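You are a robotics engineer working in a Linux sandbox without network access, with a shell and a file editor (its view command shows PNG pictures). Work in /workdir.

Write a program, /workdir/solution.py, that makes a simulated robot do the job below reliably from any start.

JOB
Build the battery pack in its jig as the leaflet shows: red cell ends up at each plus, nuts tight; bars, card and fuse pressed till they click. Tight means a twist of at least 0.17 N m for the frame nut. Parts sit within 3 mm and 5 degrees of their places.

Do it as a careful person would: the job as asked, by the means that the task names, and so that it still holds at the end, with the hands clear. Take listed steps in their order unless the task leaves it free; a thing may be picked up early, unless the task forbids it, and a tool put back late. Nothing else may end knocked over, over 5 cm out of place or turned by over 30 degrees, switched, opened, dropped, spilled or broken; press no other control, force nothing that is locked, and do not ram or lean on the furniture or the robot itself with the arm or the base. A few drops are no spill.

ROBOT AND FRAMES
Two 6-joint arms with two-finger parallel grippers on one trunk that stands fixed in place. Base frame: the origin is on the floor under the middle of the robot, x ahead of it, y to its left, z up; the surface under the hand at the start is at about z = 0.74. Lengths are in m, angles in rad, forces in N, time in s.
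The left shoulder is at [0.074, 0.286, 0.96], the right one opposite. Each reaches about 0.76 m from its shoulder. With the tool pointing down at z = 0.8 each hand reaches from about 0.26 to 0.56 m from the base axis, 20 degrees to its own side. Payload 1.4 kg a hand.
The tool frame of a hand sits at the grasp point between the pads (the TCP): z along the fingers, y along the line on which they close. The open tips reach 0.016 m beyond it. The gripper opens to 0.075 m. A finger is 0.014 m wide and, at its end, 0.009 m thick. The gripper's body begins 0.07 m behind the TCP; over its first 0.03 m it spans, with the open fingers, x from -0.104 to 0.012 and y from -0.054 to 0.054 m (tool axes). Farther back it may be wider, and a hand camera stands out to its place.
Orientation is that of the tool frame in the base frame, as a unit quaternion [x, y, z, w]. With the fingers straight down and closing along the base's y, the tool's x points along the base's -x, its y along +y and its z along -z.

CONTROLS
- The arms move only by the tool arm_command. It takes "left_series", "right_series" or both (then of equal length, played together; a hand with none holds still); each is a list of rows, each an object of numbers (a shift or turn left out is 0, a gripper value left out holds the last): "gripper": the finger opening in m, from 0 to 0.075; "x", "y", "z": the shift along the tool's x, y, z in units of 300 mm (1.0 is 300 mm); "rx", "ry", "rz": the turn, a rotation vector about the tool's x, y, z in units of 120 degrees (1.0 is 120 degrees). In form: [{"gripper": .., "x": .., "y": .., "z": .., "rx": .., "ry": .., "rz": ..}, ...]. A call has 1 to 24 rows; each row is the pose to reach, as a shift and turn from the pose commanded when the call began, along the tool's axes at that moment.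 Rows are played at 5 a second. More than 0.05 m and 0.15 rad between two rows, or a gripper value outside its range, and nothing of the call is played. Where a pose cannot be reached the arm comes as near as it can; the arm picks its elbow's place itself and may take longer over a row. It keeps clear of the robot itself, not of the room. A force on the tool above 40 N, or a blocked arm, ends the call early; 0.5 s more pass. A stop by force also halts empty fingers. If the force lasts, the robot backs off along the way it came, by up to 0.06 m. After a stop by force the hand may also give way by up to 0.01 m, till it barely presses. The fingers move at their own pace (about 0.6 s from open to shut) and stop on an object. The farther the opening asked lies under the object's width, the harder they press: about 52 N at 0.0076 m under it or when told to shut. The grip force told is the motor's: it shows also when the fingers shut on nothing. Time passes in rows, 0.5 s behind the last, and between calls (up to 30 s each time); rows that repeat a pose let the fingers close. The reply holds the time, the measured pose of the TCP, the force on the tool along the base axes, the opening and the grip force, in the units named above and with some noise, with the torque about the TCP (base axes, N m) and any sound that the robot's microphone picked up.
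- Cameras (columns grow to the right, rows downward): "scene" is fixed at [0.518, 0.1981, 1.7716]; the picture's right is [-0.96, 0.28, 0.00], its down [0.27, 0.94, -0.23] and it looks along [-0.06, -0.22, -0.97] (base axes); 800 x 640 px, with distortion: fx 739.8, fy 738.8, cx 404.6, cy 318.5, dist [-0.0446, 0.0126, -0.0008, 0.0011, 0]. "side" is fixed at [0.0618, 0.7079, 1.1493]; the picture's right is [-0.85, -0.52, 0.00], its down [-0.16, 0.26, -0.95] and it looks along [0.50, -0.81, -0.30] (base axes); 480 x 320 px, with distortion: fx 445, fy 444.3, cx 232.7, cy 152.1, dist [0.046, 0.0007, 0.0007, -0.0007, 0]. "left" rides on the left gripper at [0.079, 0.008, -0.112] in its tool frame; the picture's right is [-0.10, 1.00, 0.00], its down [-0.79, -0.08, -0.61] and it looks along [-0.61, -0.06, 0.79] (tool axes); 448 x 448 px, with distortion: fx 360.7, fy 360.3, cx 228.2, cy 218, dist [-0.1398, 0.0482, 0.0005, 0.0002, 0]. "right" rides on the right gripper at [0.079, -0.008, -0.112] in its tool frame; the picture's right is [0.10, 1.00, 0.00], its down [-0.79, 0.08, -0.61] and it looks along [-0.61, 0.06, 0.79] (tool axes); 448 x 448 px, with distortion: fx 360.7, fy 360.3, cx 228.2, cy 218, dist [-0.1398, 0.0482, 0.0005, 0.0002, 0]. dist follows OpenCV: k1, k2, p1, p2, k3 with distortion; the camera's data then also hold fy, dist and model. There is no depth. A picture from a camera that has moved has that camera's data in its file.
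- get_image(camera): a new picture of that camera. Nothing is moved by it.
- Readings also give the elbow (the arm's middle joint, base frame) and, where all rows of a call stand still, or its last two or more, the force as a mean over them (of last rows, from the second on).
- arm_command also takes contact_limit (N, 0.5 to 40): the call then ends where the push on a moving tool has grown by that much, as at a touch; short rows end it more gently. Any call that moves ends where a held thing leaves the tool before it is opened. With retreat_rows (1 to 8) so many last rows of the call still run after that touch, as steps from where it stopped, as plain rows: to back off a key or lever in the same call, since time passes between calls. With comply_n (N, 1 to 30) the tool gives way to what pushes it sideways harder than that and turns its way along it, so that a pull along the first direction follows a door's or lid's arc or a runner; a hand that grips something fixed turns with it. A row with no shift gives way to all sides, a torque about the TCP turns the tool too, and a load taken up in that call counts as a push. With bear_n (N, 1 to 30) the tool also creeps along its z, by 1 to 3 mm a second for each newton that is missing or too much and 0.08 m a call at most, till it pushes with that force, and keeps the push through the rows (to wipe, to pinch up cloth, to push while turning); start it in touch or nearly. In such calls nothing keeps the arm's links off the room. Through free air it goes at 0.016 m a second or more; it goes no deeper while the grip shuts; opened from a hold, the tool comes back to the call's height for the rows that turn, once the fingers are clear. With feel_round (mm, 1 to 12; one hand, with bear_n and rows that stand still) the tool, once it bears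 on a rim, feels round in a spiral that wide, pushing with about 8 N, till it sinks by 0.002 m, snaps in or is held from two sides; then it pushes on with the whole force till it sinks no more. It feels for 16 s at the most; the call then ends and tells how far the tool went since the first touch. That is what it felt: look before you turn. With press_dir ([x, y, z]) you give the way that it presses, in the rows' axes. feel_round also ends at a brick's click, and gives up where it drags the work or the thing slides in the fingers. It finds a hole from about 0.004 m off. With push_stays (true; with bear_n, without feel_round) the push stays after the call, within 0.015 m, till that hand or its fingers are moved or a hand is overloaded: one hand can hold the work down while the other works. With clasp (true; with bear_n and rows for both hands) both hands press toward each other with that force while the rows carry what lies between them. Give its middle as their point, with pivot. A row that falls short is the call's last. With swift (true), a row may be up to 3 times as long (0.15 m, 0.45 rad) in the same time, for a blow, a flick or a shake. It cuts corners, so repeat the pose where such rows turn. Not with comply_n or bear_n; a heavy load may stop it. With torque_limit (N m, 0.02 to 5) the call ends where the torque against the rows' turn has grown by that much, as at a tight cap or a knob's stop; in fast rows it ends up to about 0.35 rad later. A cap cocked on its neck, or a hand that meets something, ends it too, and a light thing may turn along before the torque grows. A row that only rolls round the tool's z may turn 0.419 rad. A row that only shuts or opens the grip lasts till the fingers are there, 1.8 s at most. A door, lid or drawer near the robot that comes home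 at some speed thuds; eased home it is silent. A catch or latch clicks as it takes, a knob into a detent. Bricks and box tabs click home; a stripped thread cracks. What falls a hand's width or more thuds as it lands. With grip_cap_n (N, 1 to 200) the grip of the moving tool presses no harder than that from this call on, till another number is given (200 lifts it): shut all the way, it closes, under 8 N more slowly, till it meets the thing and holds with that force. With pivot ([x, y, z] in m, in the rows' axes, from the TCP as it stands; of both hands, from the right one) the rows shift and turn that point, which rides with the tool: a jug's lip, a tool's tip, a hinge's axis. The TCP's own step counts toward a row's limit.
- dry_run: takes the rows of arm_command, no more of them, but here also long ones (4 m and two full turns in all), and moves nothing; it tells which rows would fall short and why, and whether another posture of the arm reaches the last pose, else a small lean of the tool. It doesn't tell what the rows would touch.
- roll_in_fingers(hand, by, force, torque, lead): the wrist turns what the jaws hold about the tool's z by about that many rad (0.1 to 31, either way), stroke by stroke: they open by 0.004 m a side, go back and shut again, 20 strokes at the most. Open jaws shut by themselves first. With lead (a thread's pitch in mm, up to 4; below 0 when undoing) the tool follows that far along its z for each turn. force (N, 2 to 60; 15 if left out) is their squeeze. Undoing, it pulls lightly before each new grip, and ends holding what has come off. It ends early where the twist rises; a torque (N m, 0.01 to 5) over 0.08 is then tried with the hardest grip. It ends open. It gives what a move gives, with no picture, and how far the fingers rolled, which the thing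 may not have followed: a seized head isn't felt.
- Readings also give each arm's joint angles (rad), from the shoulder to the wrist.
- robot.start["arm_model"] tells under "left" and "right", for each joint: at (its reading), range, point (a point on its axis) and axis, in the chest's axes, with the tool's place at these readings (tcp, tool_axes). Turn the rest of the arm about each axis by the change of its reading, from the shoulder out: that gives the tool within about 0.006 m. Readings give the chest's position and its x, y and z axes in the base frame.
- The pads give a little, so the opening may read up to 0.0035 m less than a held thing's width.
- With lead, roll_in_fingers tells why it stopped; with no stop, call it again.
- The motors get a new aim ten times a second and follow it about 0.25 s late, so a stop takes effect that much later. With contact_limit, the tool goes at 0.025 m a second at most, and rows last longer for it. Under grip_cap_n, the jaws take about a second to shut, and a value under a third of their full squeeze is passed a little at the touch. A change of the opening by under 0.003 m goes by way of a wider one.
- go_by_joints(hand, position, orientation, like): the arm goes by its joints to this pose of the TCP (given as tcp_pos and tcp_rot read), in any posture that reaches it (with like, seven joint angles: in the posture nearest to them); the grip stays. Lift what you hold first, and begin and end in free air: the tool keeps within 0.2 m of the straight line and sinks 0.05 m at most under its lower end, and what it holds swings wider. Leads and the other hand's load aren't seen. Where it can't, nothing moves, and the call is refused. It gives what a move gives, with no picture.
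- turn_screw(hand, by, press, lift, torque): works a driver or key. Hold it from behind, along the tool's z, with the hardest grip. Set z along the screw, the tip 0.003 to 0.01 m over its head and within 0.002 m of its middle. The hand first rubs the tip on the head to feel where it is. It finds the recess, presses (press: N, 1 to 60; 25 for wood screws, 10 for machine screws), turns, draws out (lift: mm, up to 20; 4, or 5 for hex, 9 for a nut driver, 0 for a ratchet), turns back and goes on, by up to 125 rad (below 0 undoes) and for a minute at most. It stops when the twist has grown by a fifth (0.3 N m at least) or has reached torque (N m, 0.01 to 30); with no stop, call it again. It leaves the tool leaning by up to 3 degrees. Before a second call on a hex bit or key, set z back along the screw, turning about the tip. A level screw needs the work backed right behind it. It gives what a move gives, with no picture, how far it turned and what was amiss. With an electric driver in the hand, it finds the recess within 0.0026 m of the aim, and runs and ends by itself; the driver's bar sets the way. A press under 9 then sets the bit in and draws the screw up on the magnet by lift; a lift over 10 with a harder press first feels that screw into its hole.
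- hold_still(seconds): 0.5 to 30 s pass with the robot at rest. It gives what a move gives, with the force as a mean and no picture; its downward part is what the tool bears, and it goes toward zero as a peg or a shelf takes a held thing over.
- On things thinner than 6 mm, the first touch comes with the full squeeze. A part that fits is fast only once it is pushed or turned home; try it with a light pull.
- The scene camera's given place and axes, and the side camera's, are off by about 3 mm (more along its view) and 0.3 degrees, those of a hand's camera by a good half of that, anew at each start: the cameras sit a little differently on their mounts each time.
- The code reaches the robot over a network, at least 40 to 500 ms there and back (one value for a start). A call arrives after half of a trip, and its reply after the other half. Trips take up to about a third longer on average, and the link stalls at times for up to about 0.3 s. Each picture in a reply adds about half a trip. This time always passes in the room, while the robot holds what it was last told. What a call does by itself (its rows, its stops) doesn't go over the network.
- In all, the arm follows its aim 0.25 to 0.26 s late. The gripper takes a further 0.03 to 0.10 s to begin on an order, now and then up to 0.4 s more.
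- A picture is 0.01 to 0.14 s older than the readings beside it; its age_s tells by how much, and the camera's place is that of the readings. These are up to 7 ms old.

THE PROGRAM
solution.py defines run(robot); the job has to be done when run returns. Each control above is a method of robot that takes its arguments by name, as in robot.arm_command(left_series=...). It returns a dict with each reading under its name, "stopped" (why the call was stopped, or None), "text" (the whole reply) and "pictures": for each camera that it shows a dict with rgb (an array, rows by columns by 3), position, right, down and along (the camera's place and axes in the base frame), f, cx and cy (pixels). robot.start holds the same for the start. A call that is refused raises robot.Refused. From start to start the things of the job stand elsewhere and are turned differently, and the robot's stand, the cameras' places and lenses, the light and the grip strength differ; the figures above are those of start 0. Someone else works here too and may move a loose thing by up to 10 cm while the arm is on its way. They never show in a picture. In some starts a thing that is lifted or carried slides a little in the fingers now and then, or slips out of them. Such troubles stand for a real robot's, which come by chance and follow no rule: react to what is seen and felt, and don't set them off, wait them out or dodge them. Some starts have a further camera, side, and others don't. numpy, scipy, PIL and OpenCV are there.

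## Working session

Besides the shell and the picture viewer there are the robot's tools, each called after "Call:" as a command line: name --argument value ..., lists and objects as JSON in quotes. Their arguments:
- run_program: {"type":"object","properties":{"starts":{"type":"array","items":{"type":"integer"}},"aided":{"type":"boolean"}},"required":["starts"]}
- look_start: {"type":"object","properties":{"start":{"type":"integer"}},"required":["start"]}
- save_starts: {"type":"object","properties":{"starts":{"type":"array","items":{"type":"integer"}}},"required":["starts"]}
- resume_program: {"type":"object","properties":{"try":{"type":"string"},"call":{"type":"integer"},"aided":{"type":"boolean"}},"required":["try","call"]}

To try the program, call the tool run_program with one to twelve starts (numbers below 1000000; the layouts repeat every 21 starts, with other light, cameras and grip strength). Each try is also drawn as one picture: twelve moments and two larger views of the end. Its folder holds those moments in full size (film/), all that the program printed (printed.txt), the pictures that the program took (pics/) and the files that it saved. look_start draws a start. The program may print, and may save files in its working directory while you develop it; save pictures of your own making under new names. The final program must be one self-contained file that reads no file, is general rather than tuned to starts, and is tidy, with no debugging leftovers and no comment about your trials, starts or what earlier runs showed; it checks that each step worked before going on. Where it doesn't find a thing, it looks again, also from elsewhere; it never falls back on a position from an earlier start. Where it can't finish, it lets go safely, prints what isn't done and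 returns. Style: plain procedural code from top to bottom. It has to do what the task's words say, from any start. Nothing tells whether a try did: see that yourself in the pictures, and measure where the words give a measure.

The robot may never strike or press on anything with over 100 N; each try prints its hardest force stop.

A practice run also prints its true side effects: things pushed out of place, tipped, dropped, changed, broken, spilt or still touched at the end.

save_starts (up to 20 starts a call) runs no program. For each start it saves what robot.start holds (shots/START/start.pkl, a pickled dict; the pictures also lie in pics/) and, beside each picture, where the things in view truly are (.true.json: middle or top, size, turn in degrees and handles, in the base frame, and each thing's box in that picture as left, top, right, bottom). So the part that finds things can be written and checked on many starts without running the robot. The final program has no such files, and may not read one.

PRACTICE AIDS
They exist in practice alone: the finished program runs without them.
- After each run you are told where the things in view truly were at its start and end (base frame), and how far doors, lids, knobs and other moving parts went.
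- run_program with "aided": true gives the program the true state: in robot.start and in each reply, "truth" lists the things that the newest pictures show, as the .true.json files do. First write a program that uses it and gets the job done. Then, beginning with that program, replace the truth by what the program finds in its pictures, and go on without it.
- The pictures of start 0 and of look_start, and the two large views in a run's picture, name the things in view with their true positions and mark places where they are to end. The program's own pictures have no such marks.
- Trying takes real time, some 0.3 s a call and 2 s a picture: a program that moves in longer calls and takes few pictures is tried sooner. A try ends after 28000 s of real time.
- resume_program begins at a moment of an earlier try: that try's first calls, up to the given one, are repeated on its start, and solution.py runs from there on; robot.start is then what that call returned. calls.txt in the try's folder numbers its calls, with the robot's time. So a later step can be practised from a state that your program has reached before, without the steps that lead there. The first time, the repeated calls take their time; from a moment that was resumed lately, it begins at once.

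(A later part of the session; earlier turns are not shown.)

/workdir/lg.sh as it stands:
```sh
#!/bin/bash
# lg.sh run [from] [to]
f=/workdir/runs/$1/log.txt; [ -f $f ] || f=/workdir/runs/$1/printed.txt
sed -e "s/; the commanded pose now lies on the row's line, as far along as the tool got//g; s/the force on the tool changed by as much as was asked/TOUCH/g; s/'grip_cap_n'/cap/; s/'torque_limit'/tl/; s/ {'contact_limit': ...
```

```bash
cd /workdir; for k in 106 107 109 112 113 114 117 120 122 124; do echo == $k; tail -3 runs/024_start$k/log.txt | cut -c1-420; done; echo; ./lg.sh 024_start106 | grep "tl:\|STRIP" | cut -c1-230 | head -60
```

```text
== 106
  813 t1381 arm_ l n4 d[0.4 1.0 39.9] got[-0.1 1.2 39.2] F[0.3 -0.3 -2.3] gap54.5  
  815 t1386 arm_ l n15 d[-100.0 444.9 136.0] got[-100.9 443.3 136.2] F[-0.7 -0.8 -1.4] gap54.5  
hold 54, plus 55, plus 47, plus 31, plus 31, minu 36, minu 48, minu 33, minu 31, fram 42, nut 482, nut 235, blue 35, yell 38 real 2454
== 107
  894 t1825 arm_ r n24 d[-6.9 -598.4 129.8] got[-6.7 -598.3 132.2] F[2.4 -1.2 1.6] gap34.5  
  895 t1828 arm_ r n11 d[-131.2 -49.1 23.6] got[-133.3 -47.2 24.5] F[0.9 -1.9 -0.4] gap34.5  
hold 88, plus 40, plus 41, plus 47, plus 50, minu 95, minu 66, minu 60, minu 94, fram 104, nut 283, nut 298, blue 42, yell 43, red  52, card 50, fuse 296 real 2988
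== 109
SEAT fuse 154 real 3360
  1339 t2028 arm_ l n19 d[-130.7 463.8 181.1] got[-128.4 463.7 182.2] F[-0.5 0.1 -0.3] gap34.4   stops so far: 1, the hardest at 40 N
hold 38, plus 40, plus 30, plus 34, plus 32, minu 34, minu 32, minu 36, minu 30, fram 79, nut 230, nut 266, blue 39, yell 37, red  70, card 773, fuse 154 real 3367
== 112
SEAT fuse 154 real 2728
  854 t1650 arm_ r n21 d[-136.3 -531.2 186.8] got[-135.7 -533.5 180.7] F[-0.2 0.9 -1.2] gap34.6   stops so far: 1, the hardest at 40 N
hold 67, plus 53, plus 94, plus 43, plus 39, minu 43, minu 87, minu 41, minu 53, fram 51, nut 366, nut 279, blue 44, yell FAILED 0, red  110, card 50, fuse 154 real 2735
== 113
SEAT fuse FAILED 669 real 3258
  1270 t2157 arm_ r n14 d[-114.3 -91.9 195.7] got[-114.3 -92.8 193.1] F[-0.4 0.6 -1.8] gap0.0  
hold 74, plus 48, plus 43, plus 37, plus 60, minu 40, minu 40, minu 39, minu 44, fram 46, nut 310, nut 263, blue 44, yell 43, red  264, card FAILED 14, fuse FAILED 669 real 3264
== 114
SEAT fuse 72 real 2106
  663 t1187 arm_ r n24 d[-133.0 -637.8 174.6] got[-128.3 -638.1 176.7] F[0.6 0.3 -1.1] gap34.5  
hold 78, plus 33, plus 28, plus 35, plus 31, minu 34, minu 29, minu 32, minu 41, fram 33, nut 211, nut 237, blue 40, yell 51, red  38, card 89, fuse 72 real 2116
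== 117
SEAT fuse 151 real 2894
  1077 t1611 arm_ r n19 d[-187.7 -452.5 179.7] got[-188.0 -453.5 176.4] F[-1.1 0.2 -1.7] gap34.5  
hold 62, plus 54, plus 141, plus 28, plus 84, minu 96, minu 66, minu 45, minu 32, fram 40, nut 349, nut 225, blue 31, yell 32, red  61, card 41, fuse 151 real 2902
== 120
SEAT fuse 70 real 2303
  747 t1270 arm_ r n24 d[-192.8 -599.2 176.8] got[-192.0 -600.6 179.6] F[-0.9 0.7 -2.0] gap34.8  
hold 43, plus 34, plus 55, plus 30, plus 32, minu 104, minu 46, minu 47, minu 32, fram 62, nut 223, nut 267, blue 30, yell 45, red  41, card 36, fuse 70 real 2311
== 122
  637 t1166 arm_ r n3 d[0.1 -0.3 24.8] got[1.7 -0.1 23.8] F[0.7 -0.4 -1.3] gap0.1  
  638 look r hand [1.0 -1.6 1.3 0.0 0.1 0.2] yellow bar!! 0.18/0.09
hold 58, plus 40, plus 36, plus 41, plus 35, minu 83, minu 70, minu 33, minu 63, fram 44, nut 247, nut 273, blue 43 real 1990
== 124
SEAT fuse 130 real 2097
  711 t1225 arm_ l n22 d[-123.0 564.3 157.4] got[-123.0 564.5 159.8] F[0.0 -0.4 -1.4] gap34.6  
hold 42, plus 40, plus 31, plus 34, plus 45, minu 33, minu 33, minu 37, minu 32, fram 42, nut 237, nut 232, blue 40, yell 34, red  32, card 77, fuse 130 real 2106

  352 t532 l n23 d[-12.0 1.4 -5.2] got[-11.2 -1.1 -4.2] F[1.6 -1.5 2.0] Mz0.04 G13 gap21.5 {cap: 15, tl: 0.11} 
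  357 t544 l n23 d[-11.3 2.6 -4.5] got[-13.6 -1.3 -5.4] F[-1.4 -2.4 3.2] Mz0.07 G12 gap21.5 {cap: 15, tl: 0.11} 
  362 t557 l n23 d[-9.2 1.3 -4.3] got[-11.2 0 -4.2] F[-0.6 -2.4 5.2] Mz0.06 G13 gap21.8 {cap: 15, tl: 0.11} 
  367 t570 l n23 d[-10.3 1.3 -4.1] got[-12.8 -1.2 -4.6] F[1.0 -2.7 1.9] Mz0.08 G11 gap21.8 {cap: 15, tl: 0.11} 
  373 t583 l n23 d[-10.9 1.3 -3.9] got[-13.3 -1.4 -4.2] F[1.1 -2.8 2.2] Mz0.06 G12 gap21.7 {cap: 15, tl: 0.11} 
  379 t596 l n23 d[-10.9 2.3 -3.8] got[-12.7 -0.5 -4.6] F[1.2 -3.1 3.3] Mz0.06 G11 gap21.9 {cap: 15, tl: 0.11} 
  385 t610 l n23 d[-10.5 2.8 -3.8] got[-12.6 0.3 -4.1] F[1.6 -3.2 1.8] Mz0.07 G12 gap21.8 {cap: 15, tl: 0.11} 
  390 t622 l n23 d[-9.6 3.0 -3.8] got[-11.9 0.4 -4.1] F[-0.7 -1.3 1.7] Mz0.07 G13 gap21.6 {cap: 15, tl: 0.11} 
  396 t636 l n23 d[-11.9 1.9 -3.9] got[-13.0 -0.3 -4.5] F[0.6 -2.2 2.3] Mz0.02 G13 gap21.6 {cap: 15, tl: 0.11} 
  401 t648 l n23 d[-10.5 2.5 -3.7] got[-12.2 0.4 -4.8] F[0.8 -1.6 2.1] Mz0.06 G13 gap21.8 {cap: 15, tl: 0.11} 
  407 t662 l n23 d[-9.5 2.4 -3.7] got[-11.8 0.7 -3.9] F[2.4 -2.2 -0.3] Mz0.04 G12 gap21.8 {cap: 15, tl: 0.11} 
  412 t675 l n23 d[-11.0 2.5 -3.8] got[-12.3 0.8 -3.8] F[1.1 -3.8 1.6] Mz0.09 G12 gap21.5 {cap: 15, tl: 0.11} 
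  417 t684 l n23 d[-10.0 2.9 -3.5] got[-1.3 -1.2 -0.2] F[2.1 -1.3 1.8] Mz-0.06 G13 gap21.9 {cap: 15, tl: 0.11} the torque grew by the amount asked the torque grew by the amount asked
  422 t696 l n24 d[-1.9 -1.7 -0.9] got[-0.9 -1.6 -0.3] F[-0.7 -0.1 0.6] Mz0.00 G35 gap21.1 {cap: 36, tl: 0.26} the torque grew by the amount asked the torque grew by the amount asked
  426 t706 l n24 d[-1.7 -1.5 -0.9] got[0.2 -1.7 0.6] F[-0.2 -0.1 1.1] Mz0.02 G34 gap21.1 {cap: 36, tl: 0.26} the torque grew by the amount asked the torque grew by the amount asked
  430 t716 l n24 d[-1.8 -1.6 -0.8] got[0.0 -1.9 -0.4] F[1.1 0.1 2.1] Mz-0.02 G34 gap21.1 {cap: 36, tl: 0.26} the torque grew by the amount asked the torque grew by the amount asked
  434 t725 l n24 d[-1.4 -2.0 -0.8] got[-0.4 -2.4 -0.4] F[1.5 -0.6 0.6] Mz-0.03 G32 gap21.2 {cap: 36, tl: 0.26} the torque grew by the amount asked the torque grew by the amount asked
  438 t736 l n24 d[-1.6 -2.1 -0.8] got[-1.2 -2.9 -0.2] F[2.5 -1.3 0.1] Mz0.19 G32 gap21.1 {cap: 36, tl: 0.26} 
  442 t741 l n23 d[-10.2 2.8 -3.6] got[-0.3 -1.4 0.5] F[-0.3 -0.7 1.9] Mz-0.06 G15 gap21.4 {cap: 15, tl: 0.11} the torque grew by the amount asked the torque grew by the amount asked
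  461 t763 l n23 d[-10.6 0.7 -3.7] got[0.1 -1.7 -1.5] F[0.7 -0.8 0.3] Mz-0.01 G10 gap21.9 {cap: 15, tl: 0.11} the torque grew by the amount asked the torque grew by the amount asked
  465 t773 l n24 d[-1.9 -2.2 -0.8] got[-1.1 -2.0 -0.6] F[-3.8 2.4 1.0] Mz0.21 G32 gap21.4 {cap: 36, tl: 0.26} 
  471 t781 l n23 d[-12.5 3.5 -3.5] got[-0.4 -0.4 -0.8] F[2.5 -1.0 1.5] Mz-0.07 G15 gap21.6 {cap: 15, tl: 0.11} the torque grew by the amount asked the torque grew by the amount asked
  477 t792 l n24 d[-2.1 -2.3 -0.8] got[-2.2 -2.2 -0.8] F[-2.2 1.3 0.1] Mz0.17 G32 gap21.0 {cap: 36, tl: 0.26} 
  481 t798 l n23 d[-10.6 0.5 -3.2] got[0.5 -2.2 0.2] F[2.8 -0.8 1.6] Mz-0.08 G16 gap21.7 {cap: 15, tl: 0.11} the torque grew by the amount asked the torque grew by the amount asked
  486 t808 l n24 d[-1.6 -1.8 -0.7] got[-0.5 -2.3 0.5] F[-2.0 0.8 -0.5] Mz0.15 G32 gap21.4 {cap: 36, tl: 0.26} 
  491 t815 l n23 d[-8.9 2.5 -3.5] got[1.6 -1.5 0.2] F[2.7 -0.7 2.5] Mz-0.04 G14 gap21.7 {cap: 15, tl: 0.11} the torque grew by the amount asked the torque grew by the amount asked
  495 t825 l n24 d[-1.8 -2.2 -0.7] got[-1.7 -2.4 -0.1] F[-3.5 1.9 -0.4] Mz0.14 G34 gap21.0 {cap: 36, tl: 0.26} 
  499 t831 l n23 d[-11.3 3.0 -3.4] got[-0.2 -1.6 -0.1] F[3.1 -1.1 2.7] Mz-0.06 G14 gap21.9 {cap: 15, tl: 0.11} the torque grew by the amount asked the torque grew by the amount asked
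  503 t841 l n24 d[-2.1 -1.7 -0.7] got[-1.0 -1.7 -0.8] F[-2.8 0.9 0.3] Mz0.09 G32 gap21.2 {cap: 36, tl: 0.26} 
  508 t848 l n23 d[-10.4 3.7 -3.4] got[-0.3 -1.7 -1.1] F[-0.8 0.3 -0.8] Mz-0.03 G14 gap21.6 {cap: 15, tl: 0.11} the torque grew by the amount asked the torque grew by the amount asked
  512 t857 l n24 d[-1.4 -1.7 -0.7] got[-1.0 -3.0 -0.2] F[-3.3 1.7 0.6] Mz0.10 G33 gap21.2 {cap: 36, tl: 0.26} 
  516 t863 l n23 d[-11.5 1.4 -3.3] got[0.3 -2.3 -0.5] F[3.3 -0.4 1.8] Mz-0.06 G12 gap21.7 {cap: 15, tl: 0.11} the torque grew by the amount asked the torque grew by the amount asked
  521 t874 l n24 d[-1.8 -1.6 -0.7] got[-0.3 -2.0 0.4] F[-0.5 0 -0.5] Mz0.08 G34 gap21.6 {cap: 36, tl: 0.26} 
  525 t880 l n23 d[-10.3 2.3 -3.3] got[0.9 -2.0 0] F[3.3 -1.0 2.7] Mz-0.02 G13 gap21.8 {cap: 15, tl: 0.11} the torque grew by the amount asked the torque grew by the amount asked
  531 t892 l n24 d[-1.7 -1.7 -0.7] got[1.6 -1.2 -0.8] F[-3.5 0.1 1.3] Mz0.11 G33 gap21.3 {cap: 36, tl: 0.26} 
  536 t899 l n23 d[-9.9 3.6 -3.5] got[2.3 -0.7 -0.5] F[3.8 -0.4 1.5] Mz-0.07 G14 gap21.7 {cap: 15, tl: 0.11} the torque grew by the amount asked the torque grew by the amount asked
  541 t904 l n24 d[-2.2 -2.1 -0.7] got[-1.2 -0.1 -0.3] F[1.9 -0.8 2.2] Mz-0.03 G34 gap22.8 {cap: 36, tl: 0.26} the torque grew by the amount asked the torque grew by the amount asked
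  546 t916 l n24 d[-1.5 -1.7 -0.7] got[-0.5 -1.8 0] F[0.0 -0.2 -1.4] Mz-0.05 G34 gap21.2 {cap: 36, tl: 0.26} 
  566 t938 l n23 d[-10.0 2.0 -3.4] got[0.3 -0.4 0.6] F[2.7 -1.2 1.8] Mz-0.07 G16 gap23.3 {cap: 15, tl: 0.11} the torque grew by the amount asked the torque grew by the amount asked
  570 t943 l n24 d[-1.4 -2.3 -0.7] got[-0.8 -0.6 0.3] F[0.6 0.7 0.5] Mz-0.02 G34 gap22.9 {cap: 36, tl: 0.26} the torque grew by the amount asked the torque grew by the amount asked
  575 t948 l n24 d[-1.6 -1.8 -0.7] got[-0.4 -0.2 0] F[0.4 0 0.8] Mz0.00 G31 gap22.8 {cap: 36, tl: 0.26} the torque grew by the amount asked the torque grew by the amount asked
STRIP 10
  588 t972 l n24 d[-3.5 -2.1 -0.9] got[0.5 -3.0 -1.4] F[0.6 1.2 0] Mz0.06 G8 gap20.8 {cap: 10, tl: 4} 
STRIP 15
  596 t985 l n24 d[-2.9 -1.5 -0.9] got[5.1 -3.7 -0.8] F[2.9 -0.4 1.7] Mz0.05 G11 gap18.1 {cap: 15, tl: 4} 
STRIP 22
  604 t999 l n24 d[-3.2 -1.7 -0.8] got[12.3 -4.5 -0.5] F[-2.8 1.7 -0.4] Mz-0.05 G0 gap0.1 {cap: 22, tl: 4} the held thing left the tool the held thing left the tool
STRIP 36
  610 t1012 l n24 d[-3.0 -1.6 -0.8] got[13.3 -4.8 -1.2] F[-1.0 1.0 -1.3] Mz-0.03 G0 gap0.3 {cap: 36, tl: 0.4} the held thing left the tool the held thing left the tool
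STRIP 36
  618 t1027 l n24 d[-3.4 -2.0 -0.8] got[6.1 -3.5 -0.8] F[0.0 1.4 0.2] Mz0.06 G32 gap15.9 {cap: 36, tl: 0.6} 
STRIP 36
  623 t1037 l n24 d[-2.8 -1.4 -0.8] got[7.4 -3.2 -0.8] F[4.8 -0.2 -0.2] Mz0.03 G34 gap16.1 {cap: 36, tl: 4} 
STRIP 60
  628 t1046 l n24 d[-3.5 -1.7 -0.8] got[0.0 -2.9 -1.2] F[-2.9 0.5 0.3] Mz0.66 G59 gap20.9 {cap: 60, tl: 4} 
  670 t1113 r n23 d[-3.2 -1.0 -0.7] got[-0.8 -0.5 1.5] F[4.2 0.5 3.1] Mz0.01 G16 gap23.0 {cap: 15, tl: 0.11} 
  676 t1127 r n23 d[-2.4 -0.4 -0.4] got[-2.1 0.4 0.5] F[4.3 1.4 2.9] Mz0.04 G16 gap23.1 {cap: 15, tl: 0.11} 
  681 t1139 r n23 d[-4.4 0.1 -0.5] got[-2.8 0.7 -0.4] F[4.6 1.5 2.8] Mz0.04 G16 gap23.5 {cap: 15, tl: 0.11} 
  687 t1153 r n23 d[-1.4 3.3 -0.9] got[-0.8 2.3 0.3] F[3.2 -0.7 3.7] Mz0.03 G15 gap23.0 {cap: 15, tl: 0.11} 
  691 t1165 r n23 d[-1.2 -0.6 -0.7] got[0.8 -1.5 0.4] F[2.2 1.2 3.3] Mz0.05 G16 gap21.4 {cap: 15, tl: 0.11} 
```

```bash
cd /workdir; W=210 ./lg.sh 024_start106 340 485 | sed 's/the torque grew by the amount asked the torque grew by the amount asked/TQ/' | grep -v "^  [0-9]* dry" | head -150
```

```text
  340 t513 l n4 d[-1.9 0 -22.2] got[-2.6 -0.6 -21.6] F[0.9 0.1 1.9] gap39.9  
  341 look l hand [0.4 -0.7 -0.7 -0.2 -0.1 -0.1] 
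  342 t515 l n4 d[1.4 0.2 -21.3] got[2.4 -1.0 -20.3] F[-1.0 -0.3 0.4] gap39.9  
  343 t516 l n2 d[-0.8 1.2 -0.9] got[-0.4 1.4 -1.4] F[1.0 -0.4 0.9] gap39.9  
  344 t517 l n1 d[-0.3 -0.3 0.5] got[-1.1 0.6 -0.5] F[0.7 -0.4 -0.9] gap39.9 {'swift': True} 
  345 look l hand [-0.5 -0.8 0.3 0 -0.1 0.2] 
  346 t520 l n6 d[5.1 -6.0 2.4] got[7.4 -7.3 4.2] F[1.2 -0.2 0] gap39.9 {'swift': True} 
  347 look l hand [-0.2 -0.1 -0.2 -0.1 0 0.2] nut 0.70/0.92[-0.1 0.3 0.3 -0.1 -0.3 0]
  348 t522 l n6 d[6.3 3.8 2.3] got[4.3 3.7 1.1] F[-1.2 -0.4 -0.7] gap39.9 {'swift': True} 
  349 look l hand [-0.2 -0.5 0.1 -0.1 -0.2 -0.1] 
      in? True nut out 5.8 [0.4 0.3 5.8][1.1 -0.3 0]
  350 t523 l n2 d[1.5 -0.1 1.4] got[0.5 -0.5 0.4] F[2.1 0.1 -0.9] gap39.9  
  351 t524 l n2 d[1.1 0.5 1.1] got[1.4 0.8 1.7] F[1.6 -0.8 0.1] gap39.9  
  352 t532 l n23 d[-12.0 1.4 -5.2] got[-11.2 -1.1 -4.2] F[1.6 -1.5 2.0] Mz0.04 G13 gap21.5 {cap: 15, tl: 0.11} 
  353 t533 l n1 d[0.0 0 0] got[0.5 0.9 0] F[0.7 -0.3 0.6] Mz0.04 G0 gap39.7 {cap: 200} 
  354 t536 l n12 d[10.0 -0.5 3.5] got[8.5 0.5 2.0] F[3.2 -1.4 -1.3] gap39.7 {'swift': True} 
  355 look l hand [-0.6 -0.2 -3.0 0.3 0.2 -0.4] nut 0.82/0.86[0.1 3.7 0.4 0 -0.2 0]
      in? False nut out 6.2 [3.6 2.1 6.2][0.9 -0.4 0]
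      in? True nut out 6.2 [3.6 2.1 6.2][0.9 -0.4 0]
  356 t537 l n2 d[4.2 0.3 -1.3] got[4.3 0.1 0.6] F[-2.4 1.2 -0.1] gap39.7  
  357 t544 l n23 d[-11.3 2.6 -4.5] got[-13.6 -1.3 -5.4] F[-1.4 -2.4 3.2] Mz0.07 G12 gap21.5 {cap: 15, tl: 0.11} 
  358 t546 l n1 d[0.0 0 0] got[0.9 3.0 -0.5] F[0.8 -1.8 0.3] Mz0.04 G0 gap39.8 {cap: 200} 
  359 t548 l n12 d[12.6 -1.5 6.9] got[14.1 -0.5 7.3] F[-0.1 1.0 -1.3] gap39.8 {'swift': True} 
  360 look l hand [-1.4 -0.4 -1.2 0 0.1 -0.4] nut 0.82/0.85[0.4 -0.7 -0.8 -0.2 -0.4 0]
      in? False nut out 5.4 [3.2 1.5 5.4][0.5 -0.4 0]
      in? True nut out 5.4 [3.2 1.5 5.4][0.5 -0.4 0]
  361 t550 l n2 d[-3.0 -2.6 -2.6] got[-4.0 -2.2 -1.8] F[2.2 -0.3 0.3] gap39.8  
  362 t557 l n23 d[-9.2 1.3 -4.3] got[-11.2 0 -4.2] F[-0.6 -2.4 5.2] Mz0.06 G13 gap21.8 {cap: 15, tl: 0.11} 
  363 t558 l n1 d[0 0 0] got[0.8 -0.8 -1.0] F[1.1 -0.3 0.4] Mz0.06 G0 gap39.6 {cap: 200} 
  364 t561 l n12 d[11.8 0.9 5.2] got[13.5 1.1 4.7] F[2.6 -1.4 -0.9] gap39.6 {'swift': True} 
  365 look l hand [-1.0 0.1 -4.0 0.4 0.2 -0.3] nut 0.85/0.85[-0.1 0.1 1.3 0.1 -0.3 0]
      in? False nut out 6.7 [3.2 1.6 6.7][0.3 -0.7 0]
      in? True nut out 6.7 [3.2 1.6 6.7][0.3 -0.7 0]
  366 t562 l n2 d[-2.3 -1.0 -2.3] got[-2.6 -0.6 -1.3] F[1.7 -0.5 1.0] gap39.6  
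  367 t570 l n23 d[-10.3 1.3 -4.1] got[-12.8 -1.2 -4.6] F[1.0 -2.7 1.9] Mz0.08 G11 gap21.8 {cap: 15, tl: 0.11} 
  368 t570 l n1 d[0 0 0] got[0.6 0.4 -0.5] F[0.4 -1.0 -0.2] Mz0.05 G0 gap39.6 {cap: 200} 
  369 t573 l n12 d[12.8 0.8 7.7] got[14.2 2.6 7.9] F[3.2 0.3 -0.1] gap39.6 {'swift': True} 
  370 look l hand [-0.5 -0.4 -3.3 0.3 0.2 -0.1] nut 0.84/0.85[0.2 -0.3 0.3 -0.2 -0.3 0]
      in? False nut out 7.0 [3.0 1.3 7.0][-0.1 -0.7 0]
      in? True nut out 7.0 [3.0 1.3 7.0][-0.1 -0.7 0]
  371 t575 l n2 d[-2.3 -2.2 -3.3] got[-1.8 -2.5 -1.3] F[0.5 -0.2 0.7] gap39.6  
  372 t576 l n2 d[-0.5 0.2 -2.0] got[-0.6 0.6 -2.6] F[-1.8 1.0 0.1] gap39.6  
  373 t583 l n23 d[-10.9 1.3 -3.9] got[-13.3 -1.4 -4.2] F[1.1 -2.8 2.2] Mz0.06 G12 gap21.7 {cap: 15, tl: 0.11} 
  374 t584 l n1 d[0.0 0 0] got[0.9 0.2 -0.2] F[-2.0 1.7 -0.7] Mz0.01 G0 gap39.7 {cap: 200} 
  375 t587 l n12 d[12.4 0.6 8.0] got[12.5 2.2 7.6] F[3.7 -0.9 -0.3] gap39.7 {'swift': True} 
  376 look l hand [0.0 -0.5 -2.8 0.3 0.1 0] nut 0.87/0.86[0.1 -0.2 -0.4 0 -0.2 0]
      in? False nut out 6.6 [2.9 1.1 6.6][-0.3 -0.8 0]
      in? True nut out 6.6 [2.9 1.1 6.6][-0.3 -0.8 0]
  377 t589 l n2 d[-0.6 -1.4 -2.9] got[-0.7 -2.0 -0.9] F[-1.2 0.5 0.5] gap39.7  
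  378 t590 l n2 d[0.0 0.5 -1.9] got[0.0 0.4 -2.6] F[-2.0 1.0 -0.1] gap39.7  
  379 t596 l n23 d[-10.9 2.3 -3.8] got[-12.7 -0.5 -4.6] F[1.2 -3.1 3.3] Mz0.06 G11 gap21.9 {cap: 15, tl: 0.11} 
  380 t597 l n1 d[0.0 0 0] got[0.1 2.0 -0.5] F[0.3 -0.1 0.8] Mz0.03 G0 gap40.0 {cap: 200} 
  381 t600 l n12 d[12.5 -2.0 8.6] got[12.7 -0.6 8.5] F[2.4 -1.1 -0.4] gap40.0 {'swift': True} 
  382 look l hand [-0.7 -0.2 -2.5 0.2 0.1 -0.2] 
      in? False nut out 6.4 [2.9 1.1 6.4][-0.4 -0.9 0]
      in? True nut out 6.4 [2.9 1.1 6.4][-0.4 -0.9 0]
  383 t602 l n2 d[-0.8 -1.9 -2.7] got[0 -2.5 -1.0] F[-1.4 1.5 0.7] gap40.0  
  384 t603 l n2 d[-0.8 0.4 -1.6] got[-1.1 0.1 -1.9] F[-2.1 0.6 0.5] gap40.0  
  385 t610 l n23 d[-10.5 2.8 -3.8] got[-12.6 0.3 -4.1] F[1.6 -3.2 1.8] Mz0.07 G12 gap21.8 {cap: 15, tl: 0.11} 
  386 t610 l n1 d[0.0 0 0] got[0.7 1.4 -0.2] F[1.6 -2.1 -0.5] Mz0.05 G0 gap39.6 {cap: 200} 
  387 t613 l n12 d[12.0 -1.5 7.4] got[14.2 -0.5 6.5] F[3.2 -1.5 0.3] gap39.6 {'swift': True} 
  388 look l hand [-0.6 0 -2.8 0.4 0.1 -0.2] 
      in? False nut out 6.2 [2.8 1.0 6.2][-0.6 -1.0 0]
      in? True nut out 6.2 [2.8 1.0 6.2][-0.6 -1.0 0]
  389 t615 l n2 d[-2.6 -1.5 -2.2] got[-3.5 -2.0 -1.0] F[2.6 -0.8 0.3] gap39.6  
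  390 t622 l n23 d[-9.6 3.0 -3.8] got[-11.9 0.4 -4.1] F[-0.7 -1.3 1.7] Mz0.07 G13 gap21.6 {cap: 15, tl: 0.11} 
  391 t623 l n1 d[0 0 0] got[0.1 1.4 0.2] F[2.2 -1.2 -0.5] Mz0.03 G0 gap39.7 {cap: 200} 
  392 t626 l n12 d[12.7 -1.4 5.6] got[13.5 0.1 4.9] F[2.9 -2.4 -0.9] gap39.7 {'swift': True} 
  393 look l hand [-0.4 -0.3 -2.3 0.3 0.1 -0.1] nut 0.80/0.86[0.2 -0.1 -0.6 0.1 -0.1 0]
      in? False nut out 5.6 [2.8 0.8 5.6][-0.6 -1.1 0]
      in? True nut out 5.6 [2.8 0.8 5.6][-0.6 -1.1 0]
  394 t628 l n2 d[-1.3 -1.8 -2.3] got[-1.0 -2.1 -0.7] F[-2.2 0.5 -0.3] gap39.7  
  395 t629 l n2 d[-0.3 0.2 -1.5] got[0.0 0.3 -1.5] F[-1.1 0.1 0.8] gap39.7  
  396 t636 l n23 d[-11.9 1.9 -3.9] got[-13.0 -0.3 -4.5] F[0.6 -2.2 2.3] Mz0.02 G13 gap21.6 {cap: 15, tl: 0.11} 
  397 t637 l n1 d[0 0 0] got[0.5 0.3 0] F[0.7 -1.4 0.2] Mz0.01 G0 gap39.8 {cap: 200} 
  398 t640 l n12 d[12.2 -0.4 6.7] got[12.9 0.2 6.3] F[3.1 -1.2 -1.3] gap39.8 {'swift': True} 
  399 look l hand [-0.1 -0.3 -1.9 0.2 0.1 -0.1] nut 0.85/0.86[0.1 -0.1 -0.6 0.1 -0.1 0]
      in? False nut out 5.0 [2.7 0.6 5.0][-0.7 -1.3 0]
      in? True nut out 5.0 [2.7 0.6 5.0][-0.7 -1.3 0]
  400 t642 l n2 d[-1.2 -0.7 -2.2] got[-1.5 -0.9 -1.3] F[1.4 0.1 0.8] gap39.8  
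  401 t648 l n23 d[-10.5 2.5 -3.7] got[-12.2 0.4 -4.8] F[0.8 -1.6 2.1] Mz0.06 G13 gap21.8 {cap: 15, tl: 0.11} 
  402 t649 l n1 d[0 0 0] got[-0.3 1.6 -0.2] F[1.2 -1.7 -0.4] Mz0.02 G0 gap39.8 {cap: 200} 
  403 t652 l n12 d[12.7 -2.2 6.1] got[14.4 -1.0 6.1] F[3.0 0 -1.4] gap39.8 {'swift': True} 
  404 look l hand [-0.4 -0.2 -2.0 0.2 0 -0.1] 
      in? False nut out 4.6 [2.6 0.6 4.6][-0.8 -1.3 0]
      in? True nut out 4.6 [2.6 0.6 4.6][-0.8 -1.3 0]
  405 t654 l n2 d[-2.2 -1.4 -2.3] got[-1.4 -2.1 -1.2] F[-1.5 1.3 1.5] gap39.8  
  406 t655 l n2 d[-0.9 0.6 -1.2] got[-1.7 0.5 -1.3] F[0.4 -0.3 0.9] gap39.8  
  407 t662 l n23 d[-9.5 2.4 -3.7] got[-11.8 0.7 -3.9] F[2.4 -2.2 -0.3] Mz0.04 G12 gap21.8 {cap: 15, tl: 0.11} 
  408 t663 l n1 d[0.0 0 0] got[0.2 0.1 -0.2] F[1.6 -1.1 0.3] Mz0.04 G0 gap39.8 {cap: 200} 
  409 t666 l n12 d[12.5 -0.6 6.1] got[13.4 0.6 5.4] F[2.3 -1.0 -0.7] gap39.8 {'swift': True} 
  410 look l hand [-0.5 -0.1 -1.7 0.1 0 -0.2] nut 0.83/0.86[0 -0.1 -0.4 0.1 -0.1 0]
      in? False nut out 4.2 [2.6 0.5 4.2][-0.8 -1.4 0]
      in? True nut out 4.2 [2.6 0.5 4.2][-0.8 -1.4 0]
  411 t668 l n2 d[-1.4 -1.6 -1.5] got[-1.6 -1.9 -0.8] F[-1.0 0.6 -0.3] gap39.8  
  412 t675 l n23 d[-11.0 2.5 -3.8] got[-12.3 0.8 -3.8] F[1.1 -3.8 1.6] Mz0.09 G12 gap21.5 {cap: 15, tl: 0.11} 
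  413 t676 l n1 d[0 0 0] got[0.2 0.3 -0.4] F[0.7 -1.9 0.8] Mz0.04 G0 gap39.6 {cap: 200} 
  414 t679 l n12 d[12.3 -1.0 5.2] got[13.6 -0.4 5.4] F[3.6 -1.0 -0.6] gap39.6 {'swift': True} 
  415 look l hand [-0.5 -0.1 -1.7 0.2 0.2 -0.2] 
      in? False nut out 4.0 [2.5 0.7 4.0][-1.0 -1.5 0]
      in? True nut out 4.0 [2.5 0.7 4.0][-1.0 -1.5 0]
  416 t681 l n2 d[-1.8 -0.8 -2.3] got[-2.5 -1.2 -1.8] F[2.1 -0.6 -0.5] gap39.6  
  417 t684 l n23 d[-10.0 2.9 -3.5] got[-1.3 -1.2 -0.2] F[2.1 -1.3 1.8] Mz-0.06 G13 gap21.9 {cap: 15, tl: 0.11} TQ
  418 t684 l n1 d[0 0 0] got[-0.2 0.1 -0.1] F[2.0 0.3 0.9] Mz-0.05 G0 gap39.6 {cap: 200} 
  419 t685 l n1 d[1.8 1.3 1.4] got[2.0 2.2 1.0] F[2.6 -1.1 -0.1] gap39.6 {'swift': True} 
  420 look l hand [-0.5 0 -1.4 0.2 0 -0.1] nut 0.83/0.85[0.1 0.1 -0.5 0 0 0]
      in? True nut out 3.5 [2.6 0.6 3.5][-1.0 -1.5 0]
  421 t687 l n2 d[-0.4 -1.3 -1.4] got[-0.8 -1.7 -0.8] F[0.6 -0.9 0.2] gap39.6  
  422 t696 l n24 d[-1.9 -1.7 -0.9] got[-0.9 -1.6 -0.3] F[-0.7 -0.1 0.6] Mz0.00 G35 gap21.1 {cap: 36, tl: 0.26} TQ
  423 t696 l n1 d[0.0 0 0] got[0.0 0.1 0] F[0.9 1.3 0.9] Mz-0.02 G0 gap40.1 {cap: 200} 
  424 t698 l n2 d[1.3 1.7 1.4] got[-0.1 1.1 -0.2] F[3.3 -1.6 -0.8] gap40.1 {'swift': True} 
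  425 look l hand [-0.6 -0.2 -1.0 0.1 0 -0.2] 
      in? False nut out 3.2 [2.7 0.4 3.2][-1.0 -1.4 0]
      in? True nut out 3.2 [2.7 0.4 3.2][-1.0 -1.4 0]
  426 t706 l n24 d[-1.7 -1.5 -0.9] got[0.2 -1.7 0.6] F[-0.2 -0.1 1.1] Mz0.02 G34 gap21.1 {cap: 36, tl: 0.26} TQ
  427 t707 l n1 d[0.0 0 0] got[0.1 0.1 0] F[0.2 0 0.1] Mz0.02 G0 gap40.3 {cap: 200} 
  428 t708 l n2 d[0.6 1.5 0.9] got[-0.9 1.2 0] F[-0.7 -0.3 -0.2] gap40.3 {'swift': True} 
  429 look l hand [-0.5 -0.5 -1.3 0.2 0.2 -0.1] 
      in? False nut out 3.3 [2.7 0.4 3.3][-0.9 -1.4 0]
      in? True nut out 3.3 [2.7 0.4 3.3][-0.9 -1.4 0]
  430 t716 l n24 d[-1.8 -1.6 -0.8] got[0.0 -1.9 -0.4] F[1.1 0.1 2.1] Mz-0.02 G34 gap21.1 {cap: 36, tl: 0.26} TQ
  431 t716 l n1 d[0 0 0] got[0.0 0.1 0] F[-0.5 0.2 0.9] Mz0.03 G0 gap40.3 {cap: 200} 
  432 t717 l n2 d[0.9 1.8 1.4] got[0.1 2.3 0] F[2.4 -1.0 -0.2] gap40.3 {'swift': True} 
  433 look l hand [-0.8 -0.3 -1.0 0 -0.1 -0.1] 
      in? False nut out 3.2 [2.7 0.5 3.2][-0.9 -1.4 0]
      in? True nut out 3.2 [2.7 0.5 3.2][-0.9 -1.4 0]
  434 t725 l n24 d[-1.4 -2.0 -0.8] got[-0.4 -2.4 -0.4] F[1.5 -0.6 0.6] Mz-0.03 G32 gap21.2 {cap: 36, tl: 0.26} TQ
  435 t726 l n1 d[0.0 0 0] got[0.0 0.1 -0.1] F[-0.3 0.4 -0.4] Mz0.00 G0 gap40.2 {cap: 200} 
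  436 t727 l n2 d[0.6 1.4 2.2] got[-0.5 2.1 1.0] F[-1.6 0.6 -0.3] gap40.2 {'swift': True} 
  437 look l hand [-0.8 -1.1 -1.8 0.3 0 -0.1] 
      in? False nut out 3.3 [2.8 0.6 3.3][-0.9 -1.3 0]
      in? True nut out 3.3 [2.8 0.6 3.3][-0.9 -1.3 0]
  438 t736 l n24 d[-1.6 -2.1 -0.8] got[-1.2 -2.9 -0.2] F[2.5 -1.3 0.1] Mz0.19 G32 gap21.1 {cap: 36, tl: 0.26} 
  439 t736 l n1 d[0.0 0 0] got[-0.5 0.5 0.4] F[-1.9 0.7 -0.2] Mz0.04 G0 gap40.2 {cap: 200} 
  440 t738 l n2 d[1.7 1.6 0.7] got[0.6 0.9 -0.6] F[2.9 -2.6 -0.4] gap40.2 {'swift': True} 
  441 look l hand [-0.6 -0.3 -1.4 0 0 -0.1] 
      in? True nut out 3.2 [2.8 0.6 3.2][-1.0 -1.3 0]
  442 t741 l n23 d[-10.2 2.8 -3.6] got[-0.3 -1.4 0.5] F[-0.3 -0.7 1.9] Mz-0.06 G15 gap21.4 {cap: 15, tl: 0.11} TQ
  443 t742 l n1 d[0 0 0] got[-0.1 -0.4 0.5] F[0.7 -0.7 -0.9] Mz-0.03 G0 gap39.6 {cap: 200} 
  444 t743 l n2 d[1.0 2.2 0.1] got[0.1 2.1 -1.1] F[2.5 -0.8 -1.3] gap39.6 {'swift': True} 
  445 look l hand [-1.2 -0.1 -1.6 0.1 0.2 -0.2] 
  446 t747 l n12 d[-11.6 1.4 -2.7] got[-12.6 2.0 -2.7] F[2.8 -1.6 -0.6] gap39.6 {'swift': True} 
  447 look l hand [1.5 -0.6 0.2 0 0.2 -0.1] nut 0.62/0.82[-0.4 0.1 -0.6 -0.2 0 0]
  448 t749 l n4 d[0.2 0.5 40.1] got[1.4 -0.7 40.1] F[-0.1 -0.7 -1.9] gap39.6  
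the nut is not fast in its place
CLEAR HANDS
      in? True nut out 2.8 [2.5 1.1 2.8][-1.1 -1.0 0]
  449 t750 l n2 d[0.2 0.1 1.0] got[0.9 0.2 1.3] F[-0.9 0.2 -1.7] gap39.6  
  450 look l hand [-0.7 -1.0 0.7 0.1 0.1 0.1] nut 0.75/0.92[-0.3 -0.3 0 0 -0.2 0]
  451 t751 l n3 d[0.1 -0.2 -19.6] got[-0.4 -0.5 -16.7] F[0.4 0.8 1.3] gap39.6  
```

```bash
cd /workdir; grep -c heard runs/024_start106/log.txt; grep -h heard runs/024_start106/log.txt | cut -c1-200; for k in 107 109 112 113 114 117 120 122 124; do echo == $k; W=230 ./lg.sh 024_start$k | sed 's/the torque grew by the amount asked the torque grew by the amount asked/TQ/' | awk '/tl: 0.11/ {n++; if ($0 ~ /TQ/) {print "   run#" n, $0}} /tl: 0.26/ {print; f=1} /in\? .* nut/ && f {print; f=0} /not fast/ {print} /SEAT nut/ {print; n=0}' | sed 's/ n2[0-9] d\[[^]]*\]//; s/got\[[^]]*\]//' | cut -c1-140; done
```

```text
2
  766 t1315 arm_ r n10 d[0.0 0.0 -0.0] got[0.6 -0.5 -3.5] F[-1.2 0.6 1.8] gap14.8 {'bear_n': 8, 'press_dir': [0.1869876397631636, 0.008624719209769902, 0.9823244050690961], 'feel_round': 4} stopped in
  793 t1354 arm_ r n10 d[0.0 0.0 0.0] got[1.8 -0.9 -1.6] F[-1.0 -0.6 2.3] gap14.7 {'bear_n': 20, 'press_dir': [0.25843586393842893, 0.006995822923046005, 0.9660030862745869], 'feel_round': 3} stopped 
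== 107
  457 t1008 l  F[-5.0 0.6 0.5] Mz0.05 G34 gap21.6 {cap: 36, tl: 0.26} 
      in? True nut out -0.4 [1.7 -0.1 -0.4][0.2 0.2 -0.1]
   run#13   463 t1019 l  F[2.9 -0.8 2.8] Mz-0.05 G13 gap21.6 {cap: 15, tl: 0.11} TQ
  467 t1030 l  F[-0.3 0.1 0.4] Mz0.09 G34 gap21.4 {cap: 36, tl: 0.26} TQ
      in? True nut out -0.8 [1.8 0.3 -0.8][0.2 0.2 -0.1]
SEAT nut 283 real 1622
   run#13   588 t1313 r  F[2.2 2.7 1.7] Mz-0.04 G12 gap21.8 {cap: 15, tl: 0.11} TQ
  594 t1328 r  F[1.4 2.1 2.2] Mz-0.03 G35 gap22.7 {cap: 36, tl: 0.26} TQ
      in? True nut out -0.5 [0.2 -0.1 -0.5][-0.5 -0.9 -0.2]
SEAT nut 298 real 2107
== 109
  356 t677 l  F[1.1 -0.6 1.2] Mz0.01 G32 gap21.4 {cap: 36, tl: 0.26} the torque grew by the amount asked  the torque grew by the amount aske
      in? True nut out -0.4 [1.2 0.6 -0.4][0.6 -0.2 0.2]
SEAT nut 230 real 1317
  461 t914 r  F[1.3 0 1.5] Mz0.15 G33 gap21.3 {cap: 36, tl: 0.26}  
      in? True nut out -0.6 [0.8 0.8 -0.6][-0.6 -1.0 0.2]
  470 t931 r  F[-3.0 -1.7 0.1] Mz-0.05 G30 gap21.3 {cap: 36, tl: 0.26}  
      in? True nut out -0.7 [0.6 0.9 -0.7][-0.5 -1.2 0.2]
  480 t943 r  F[-1.1 -0.2 0.1] Mz0.00 G33 gap22.5 {cap: 36, tl: 0.26} the torque grew by the amount asked  the torque grew by the amount ask
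      in? True nut out -0.8 [0.6 0.9 -0.8][-0.4 -1.4 0.2]
SEAT nut 266 real 1714
the card is not fast in its place
the card is not fast in its place
the card is not fast in its place
the card is not fast in its place
== 112
  423 t766 l  F[-3.7 0.4 -2.2] Mz0.07 G33 gap21.3 {cap: 36, tl: 0.26} 
      in? True nut out -0.8 [2.7 0.8 -0.8][0.7 0.6 0.2]
  434 t792 l  F[0.4 -0.1 -0.4] Mz0.08 G34 gap22.5 {cap: 36, tl: 0.26} 
      in? True nut out -2.0 [2.9 1.7 -2.0][0.7 0.6 0.2]
  444 t816 l  F[-1.7 0.7 0.2] Mz0.08 G33 gap21.3 {cap: 36, tl: 0.26} 
      in? True nut out -2.9 [3.1 2.0 -2.9][0.7 0.5 0.2]
  454 t841 l  F[-2.2 1.6 0.1] Mz0.04 G34 gap22.9 {cap: 36, tl: 0.26} 
      in? True nut out -4.1 [3.2 2.3 -4.1][0.7 0.3 0.2]
  464 t866 l  F[-2.7 1.4 -1.0] Mz0.03 G33 gap21.4 {cap: 36, tl: 0.26} 
      in? True nut out -4.7 [3.3 2.5 -4.7][0.8 0.3 0.2]
  474 t890 l  F[-2.6 0.9 0] Mz0.03 G34 gap22.7 {cap: 36, tl: 0.26} 
      in? True nut out -5.5 [3.3 2.5 -5.5][0.8 0.3 0.2]
  485 t916 l  F[2.5 -0.8 1.6] Mz0.03 G33 gap21.4 {cap: 36, tl: 0.26} 
      in? True nut out -6.0 [3.2 2.5 -6.1][0.9 0.5 0.2]
  496 t942 l  F[-2.0 0.6 0.3] Mz0.02 G34 gap22.8 {cap: 36, tl: 0.26} 
the nut is not fast in its place
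      in? True nut out -6.8 [3.3 2.6 -6.9][1.0 0.7 0.2]
   run#12   516 t972 l  F[3.3 -1.3 2.9] Mz-0.07 G15 gap21.5 {cap: 15, tl: 0.11} TQ
  521 t986 l  F[-3.4 1.7 -0.3] Mz0.03 G34 gap22.4 {cap: 36, tl: 0.26} 
      in? True nut out -5.5 [2.8 1.4 -5.5][0.9 0.6 0.2]
   run#13   526 t994 l  F[2.3 -1.6 1.1] Mz-0.02 G14 gap23.0 {cap: 15, tl: 0.11} TQ
  530 t1000 l  F[1.1 -1.5 0.6] Mz0.06 G34 gap21.8 {cap: 36, tl: 0.26} TQ
      in? True nut out -5.2 [2.8 2.1 -5.2][0.9 0.5 0.2]
SEAT nut 366 real 1662
   run#13   646 t1266 r  F[2.2 0.9 2.2] Mz-0.05 G13 gap21.7 {cap: 15, tl: 0.11} TQ
  652 t1279 r  F[-1.0 0.2 0] Mz0.04 G34 gap22.3 {cap: 36, tl: 0.26} TQ
      in? True nut out -0.3 [0.4 0.5 -0.3][-0.5 -1.1 0.6]
SEAT nut 279 real 2159
== 113
  373 t797 r  F[0.6 -1.6 1.0] Mz0.03 G32 gap21.2 {cap: 36, tl: 0.26} 
      in? True nut out -0.5 [-0.1 0.6 -0.5][-0.3 -1.3 0.1]
  384 t825 r  F[0.7 2.1 1.0] Mz0.09 G32 gap22.4 {cap: 36, tl: 0.26} 
      in? True nut out -1.2 [-0.2 0.7 -1.2][-0.5 -1.4 0.1]
   run#13   390 t834 r  F[0.9 2.8 1.5] Mz-0.09 G12 gap22.9 {cap: 15, tl: 0.11} TQ
  396 t847 r  F[0.4 -0.2 -0.3] Mz0.06 G30 gap22.3 {cap: 36, tl: 0.26} TQ
      in? True nut out -1.3 [-0.2 0.8 -1.3][-0.5 -1.4 0.1]
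SEAT nut 310 real 1383
  505 t1110 r  F[-1.3 1.2 1.0] Mz0.04 G32 gap21.7 {cap: 36, tl: 0.26} TQ
      in? True nut out -0.4 [-0.2 0.4 -0.4][-1.2 -0.9 0.1]
SEAT nut 263 real 1755
== 114
  357 t645 l  F[-0.5 0.8 0] Mz0.05 G30 gap21.4 {cap: 36, tl: 0.26} TQ
      in? True nut out -0.7 [1.7 0.2 -0.7][0.0 0.2 -0.3]
SEAT nut 211 real 1278
  458 t857 r  F[-0.2 0.5 1.4] Mz0.04 G31 gap21.1 {cap: 36, tl: 0.26} 
      in? True nut out -0.5 [1.0 0.5 -0.5][-0.3 -1.0 -0.3]
  467 t883 r  F[-0.2 1.0 1.4] Mz0.06 G30 gap21.9 {cap: 36, tl: 0.26} TQ
      in? True nut out -0.3 [0.3 0.1 -0.3][-0.3 -1.0 -0.3]
SEAT nut 237 real 1653
== 117
  678 t999 r  F[-0.7 -0.2 -0.1] Mz0.07 G33 gap21.6 {cap: 36, tl: 0.26} 
      in? True nut out 0 [0.9 0 0][-1.9 -0.8 -0.2]
  689 t1018 r  F[4.7 2.3 4.0] Mz-0.02 G32 gap22.5 {cap: 36, tl: 0.26} 
      in? True nut out -0.6 [0.9 0.1 -0.6][-1.5 -0.5 -0.2]
  701 t1040 r  F[-1.7 -1.3 0.1] Mz0.20 G32 gap22.4 {cap: 36, tl: 0.26} 
      in? True nut out -0.7 [0.9 0.1 -0.7][-1.5 -0.5 -0.2]
   run#28   705 t1045 r n11 d[-2.4 3.0 -1.5]  F[-4.3 -2.8 0.4] Mz0.01 G9 gap22.0 {cap: 15, tl: 0.11} TQ
  710 t1056 r  F[-0.7 0.2 0.3] Mz-0.02 G30 gap21.1 {cap: 36, tl: 0.26} TQ
      in? True nut out -0.9 [1.1 0 -0.9][-1.3 -0.4 -0.2]
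SEAT nut 349 real 1801
   run#13   818 t1273 r  F[3.3 2.3 3.0] Mz-0.01 G10 gap21.9 {cap: 15, tl: 0.11} TQ
  822 t1283 r  F[1.6 1.8 1.7] Mz0.03 G32 gap22.6 {cap: 36, tl: 0.26} TQ
      in? True nut out 0.4 [1.1 0.6 0.4][-0.8 -0.2 0.1]
SEAT nut 225 real 2268
== 120
   run#13   474 t759 l  F[3.2 -0.5 1.9] Mz-0.07 G12 gap21.7 {cap: 15, tl: 0.11} TQ
  479 t770 l  F[-2.6 1.2 0] Mz0.02 G31 gap21.4 {cap: 36, tl: 0.26} TQ
      in? True nut out 1.0 [0.4 1.0 1.0][-0.1 0.1 0.2]
SEAT nut 223 real 1453
  590 t1018 r  F[-1.5 -3.0 -1.5] Mz0.06 G33 gap21.5 {cap: 36, tl: 0.26} 
      in? True nut out -0.9 [0.1 1.0 -0.9][-0.3 -0.5 -1.1]
   run#13   594 t1025 r  F[3.4 2.2 2.8] Mz-0.07 G11 gap21.9 {cap: 15, tl: 0.11} TQ
  600 t1036 r  F[1.4 2.5 1.6] Mz0.05 G34 gap22.1 {cap: 36, tl: 0.26} TQ
      in? True nut out -0.9 [0.1 1.3 -0.9][0 -0.6 -1.1]
SEAT nut 267 real 1883
== 122
  450 t796 l  F[-3.7 1.3 -0.1] Mz0.12 G31 gap21.2 {cap: 36, tl: 0.26} 
      in? True nut out -0.3 [1.9 0.7 -0.3][0.6 -0.2 -0.4]
   run#13   455 t803 l  F[1.8 -0.1 1.6] Mz-0.10 G13 gap21.5 {cap: 15, tl: 0.11} TQ
  461 t814 l  F[3.4 -1.0 1.3] Mz0.06 G31 gap22.3 {cap: 36, tl: 0.26} TQ
      in? True nut out -0.5 [1.9 0.9 -0.5][0.8 -0.3 -0.4]
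SEAT nut 247 real 1471
  567 t1050 r  F[0.1 -0.4 0] Mz0.14 G31 gap21.5 {cap: 36, tl: 0.26} 
      in? True nut out -0.4 [0.1 0.4 -0.4][-0.4 -1.2 0.2]
   run#13   573 t1059 r  F[2.1 2.7 2.7] Mz-0.12 G13 gap21.9 {cap: 15, tl: 0.11} TQ
  579 t1074 r  F[-1.2 -2.2 -0.3] Mz0.18 G33 gap22.9 {cap: 36, tl: 0.26} 
      in? True nut out -0.6 [0.0 0.6 -0.6][-0.4 -1.1 0.2]
   run#14   585 t1081 r  F[2.1 2.9 2.5] Mz0.00 G11 gap22.1 {cap: 15, tl: 0.11} TQ
  590 t1087 r  F[-0.6 -0.4 -1.0] Mz0.03 G30 gap21.4 {cap: 36, tl: 0.26} TQ
      in? True nut out -0.6 [0.1 0.5 -0.6][-0.6 -1.0 0.2]
SEAT nut 273 real 1890
== 124
  355 t650 l  F[0.0 -1.2 0] Mz0.04 G34 gap21.3 {cap: 36, tl: 0.26} 
      in? True nut out -0.8 [1.6 0 -0.8][0.2 -0.8 0.2]
   run#13   361 t660 l  F[3.9 -2.5 1.9] Mz-0.06 G8 gap21.9 {cap: 15, tl: 0.11} TQ
  365 t668 l  F[-0.2 0.5 0.8] Mz0.01 G36 gap21.3 {cap: 36, tl: 0.26} TQ
      in? True nut out -1.0 [1.8 0.2 -1.0][0.2 -0.9 0.2]
SEAT nut 237 real 1287
   run#13   467 t888 r  F[-0.1 0 1.5] Mz0.01 G11 gap21.9 {cap: 15, tl: 0.11} TQ
  472 t900 r  F[-0.2 0.4 0.9] Mz0.04 G31 gap22.1 {cap: 36, tl: 0.26} TQ
      in? True nut out -0.3 [0.1 0.5 -0.3][-1.0 -1.1 -0.3]
SEAT nut 232 real 1624
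```

```bash
cd /workdir; cat sh.py; python sh.py 024_start106 349 355 420; 
```

```text
# usage: sh.py run n1 n2 ... : replays the looks and draws overlays (prefix r: raw)
from lib import *
def load(run,n):
    pic,cam,st=pickle.load(open(f'/workdir/runs/{run}/p{n:04d}.pkl','rb')); world.__dict__.update(st)
    for t in world.things: t.shape=shape_of(t.kind)
    return pic,cam
def relook(run,n):
    pic,cam=load(run,n)
    class Rb:
        def get_image(s,camera): return {'pictures':{camera:pic}}
    world.robot=Rb()
    return look(cam.parent) if cam.parent else develop(pic,cam)
if __name__=='__main__':
    ims=[]
    for a in sys.argv[2:]:
        shot=relook(sys.argv[1],int(a.lstrip('r'))); s=2 if shot.camera.parent else 1
        im=cv2.resize(np.uint8(shot.rgb),None,fx=s,fy=s,interpolation=cv2.INTER_CUBIC) if a[0]=='r' else draw(shot,s)
        if len(sys.argv)>6: im=cv2.resize(im,None,fx=.7,fy=.7,interpolation=cv2.INTER_AREA)
        cv2.putText(im,a,(5,25),0,.8,(255,255,0),2); ims.append(im)
    save(grid(ims,2 if len(ims)<5 else 3),'/workdir/v/a.png')
```

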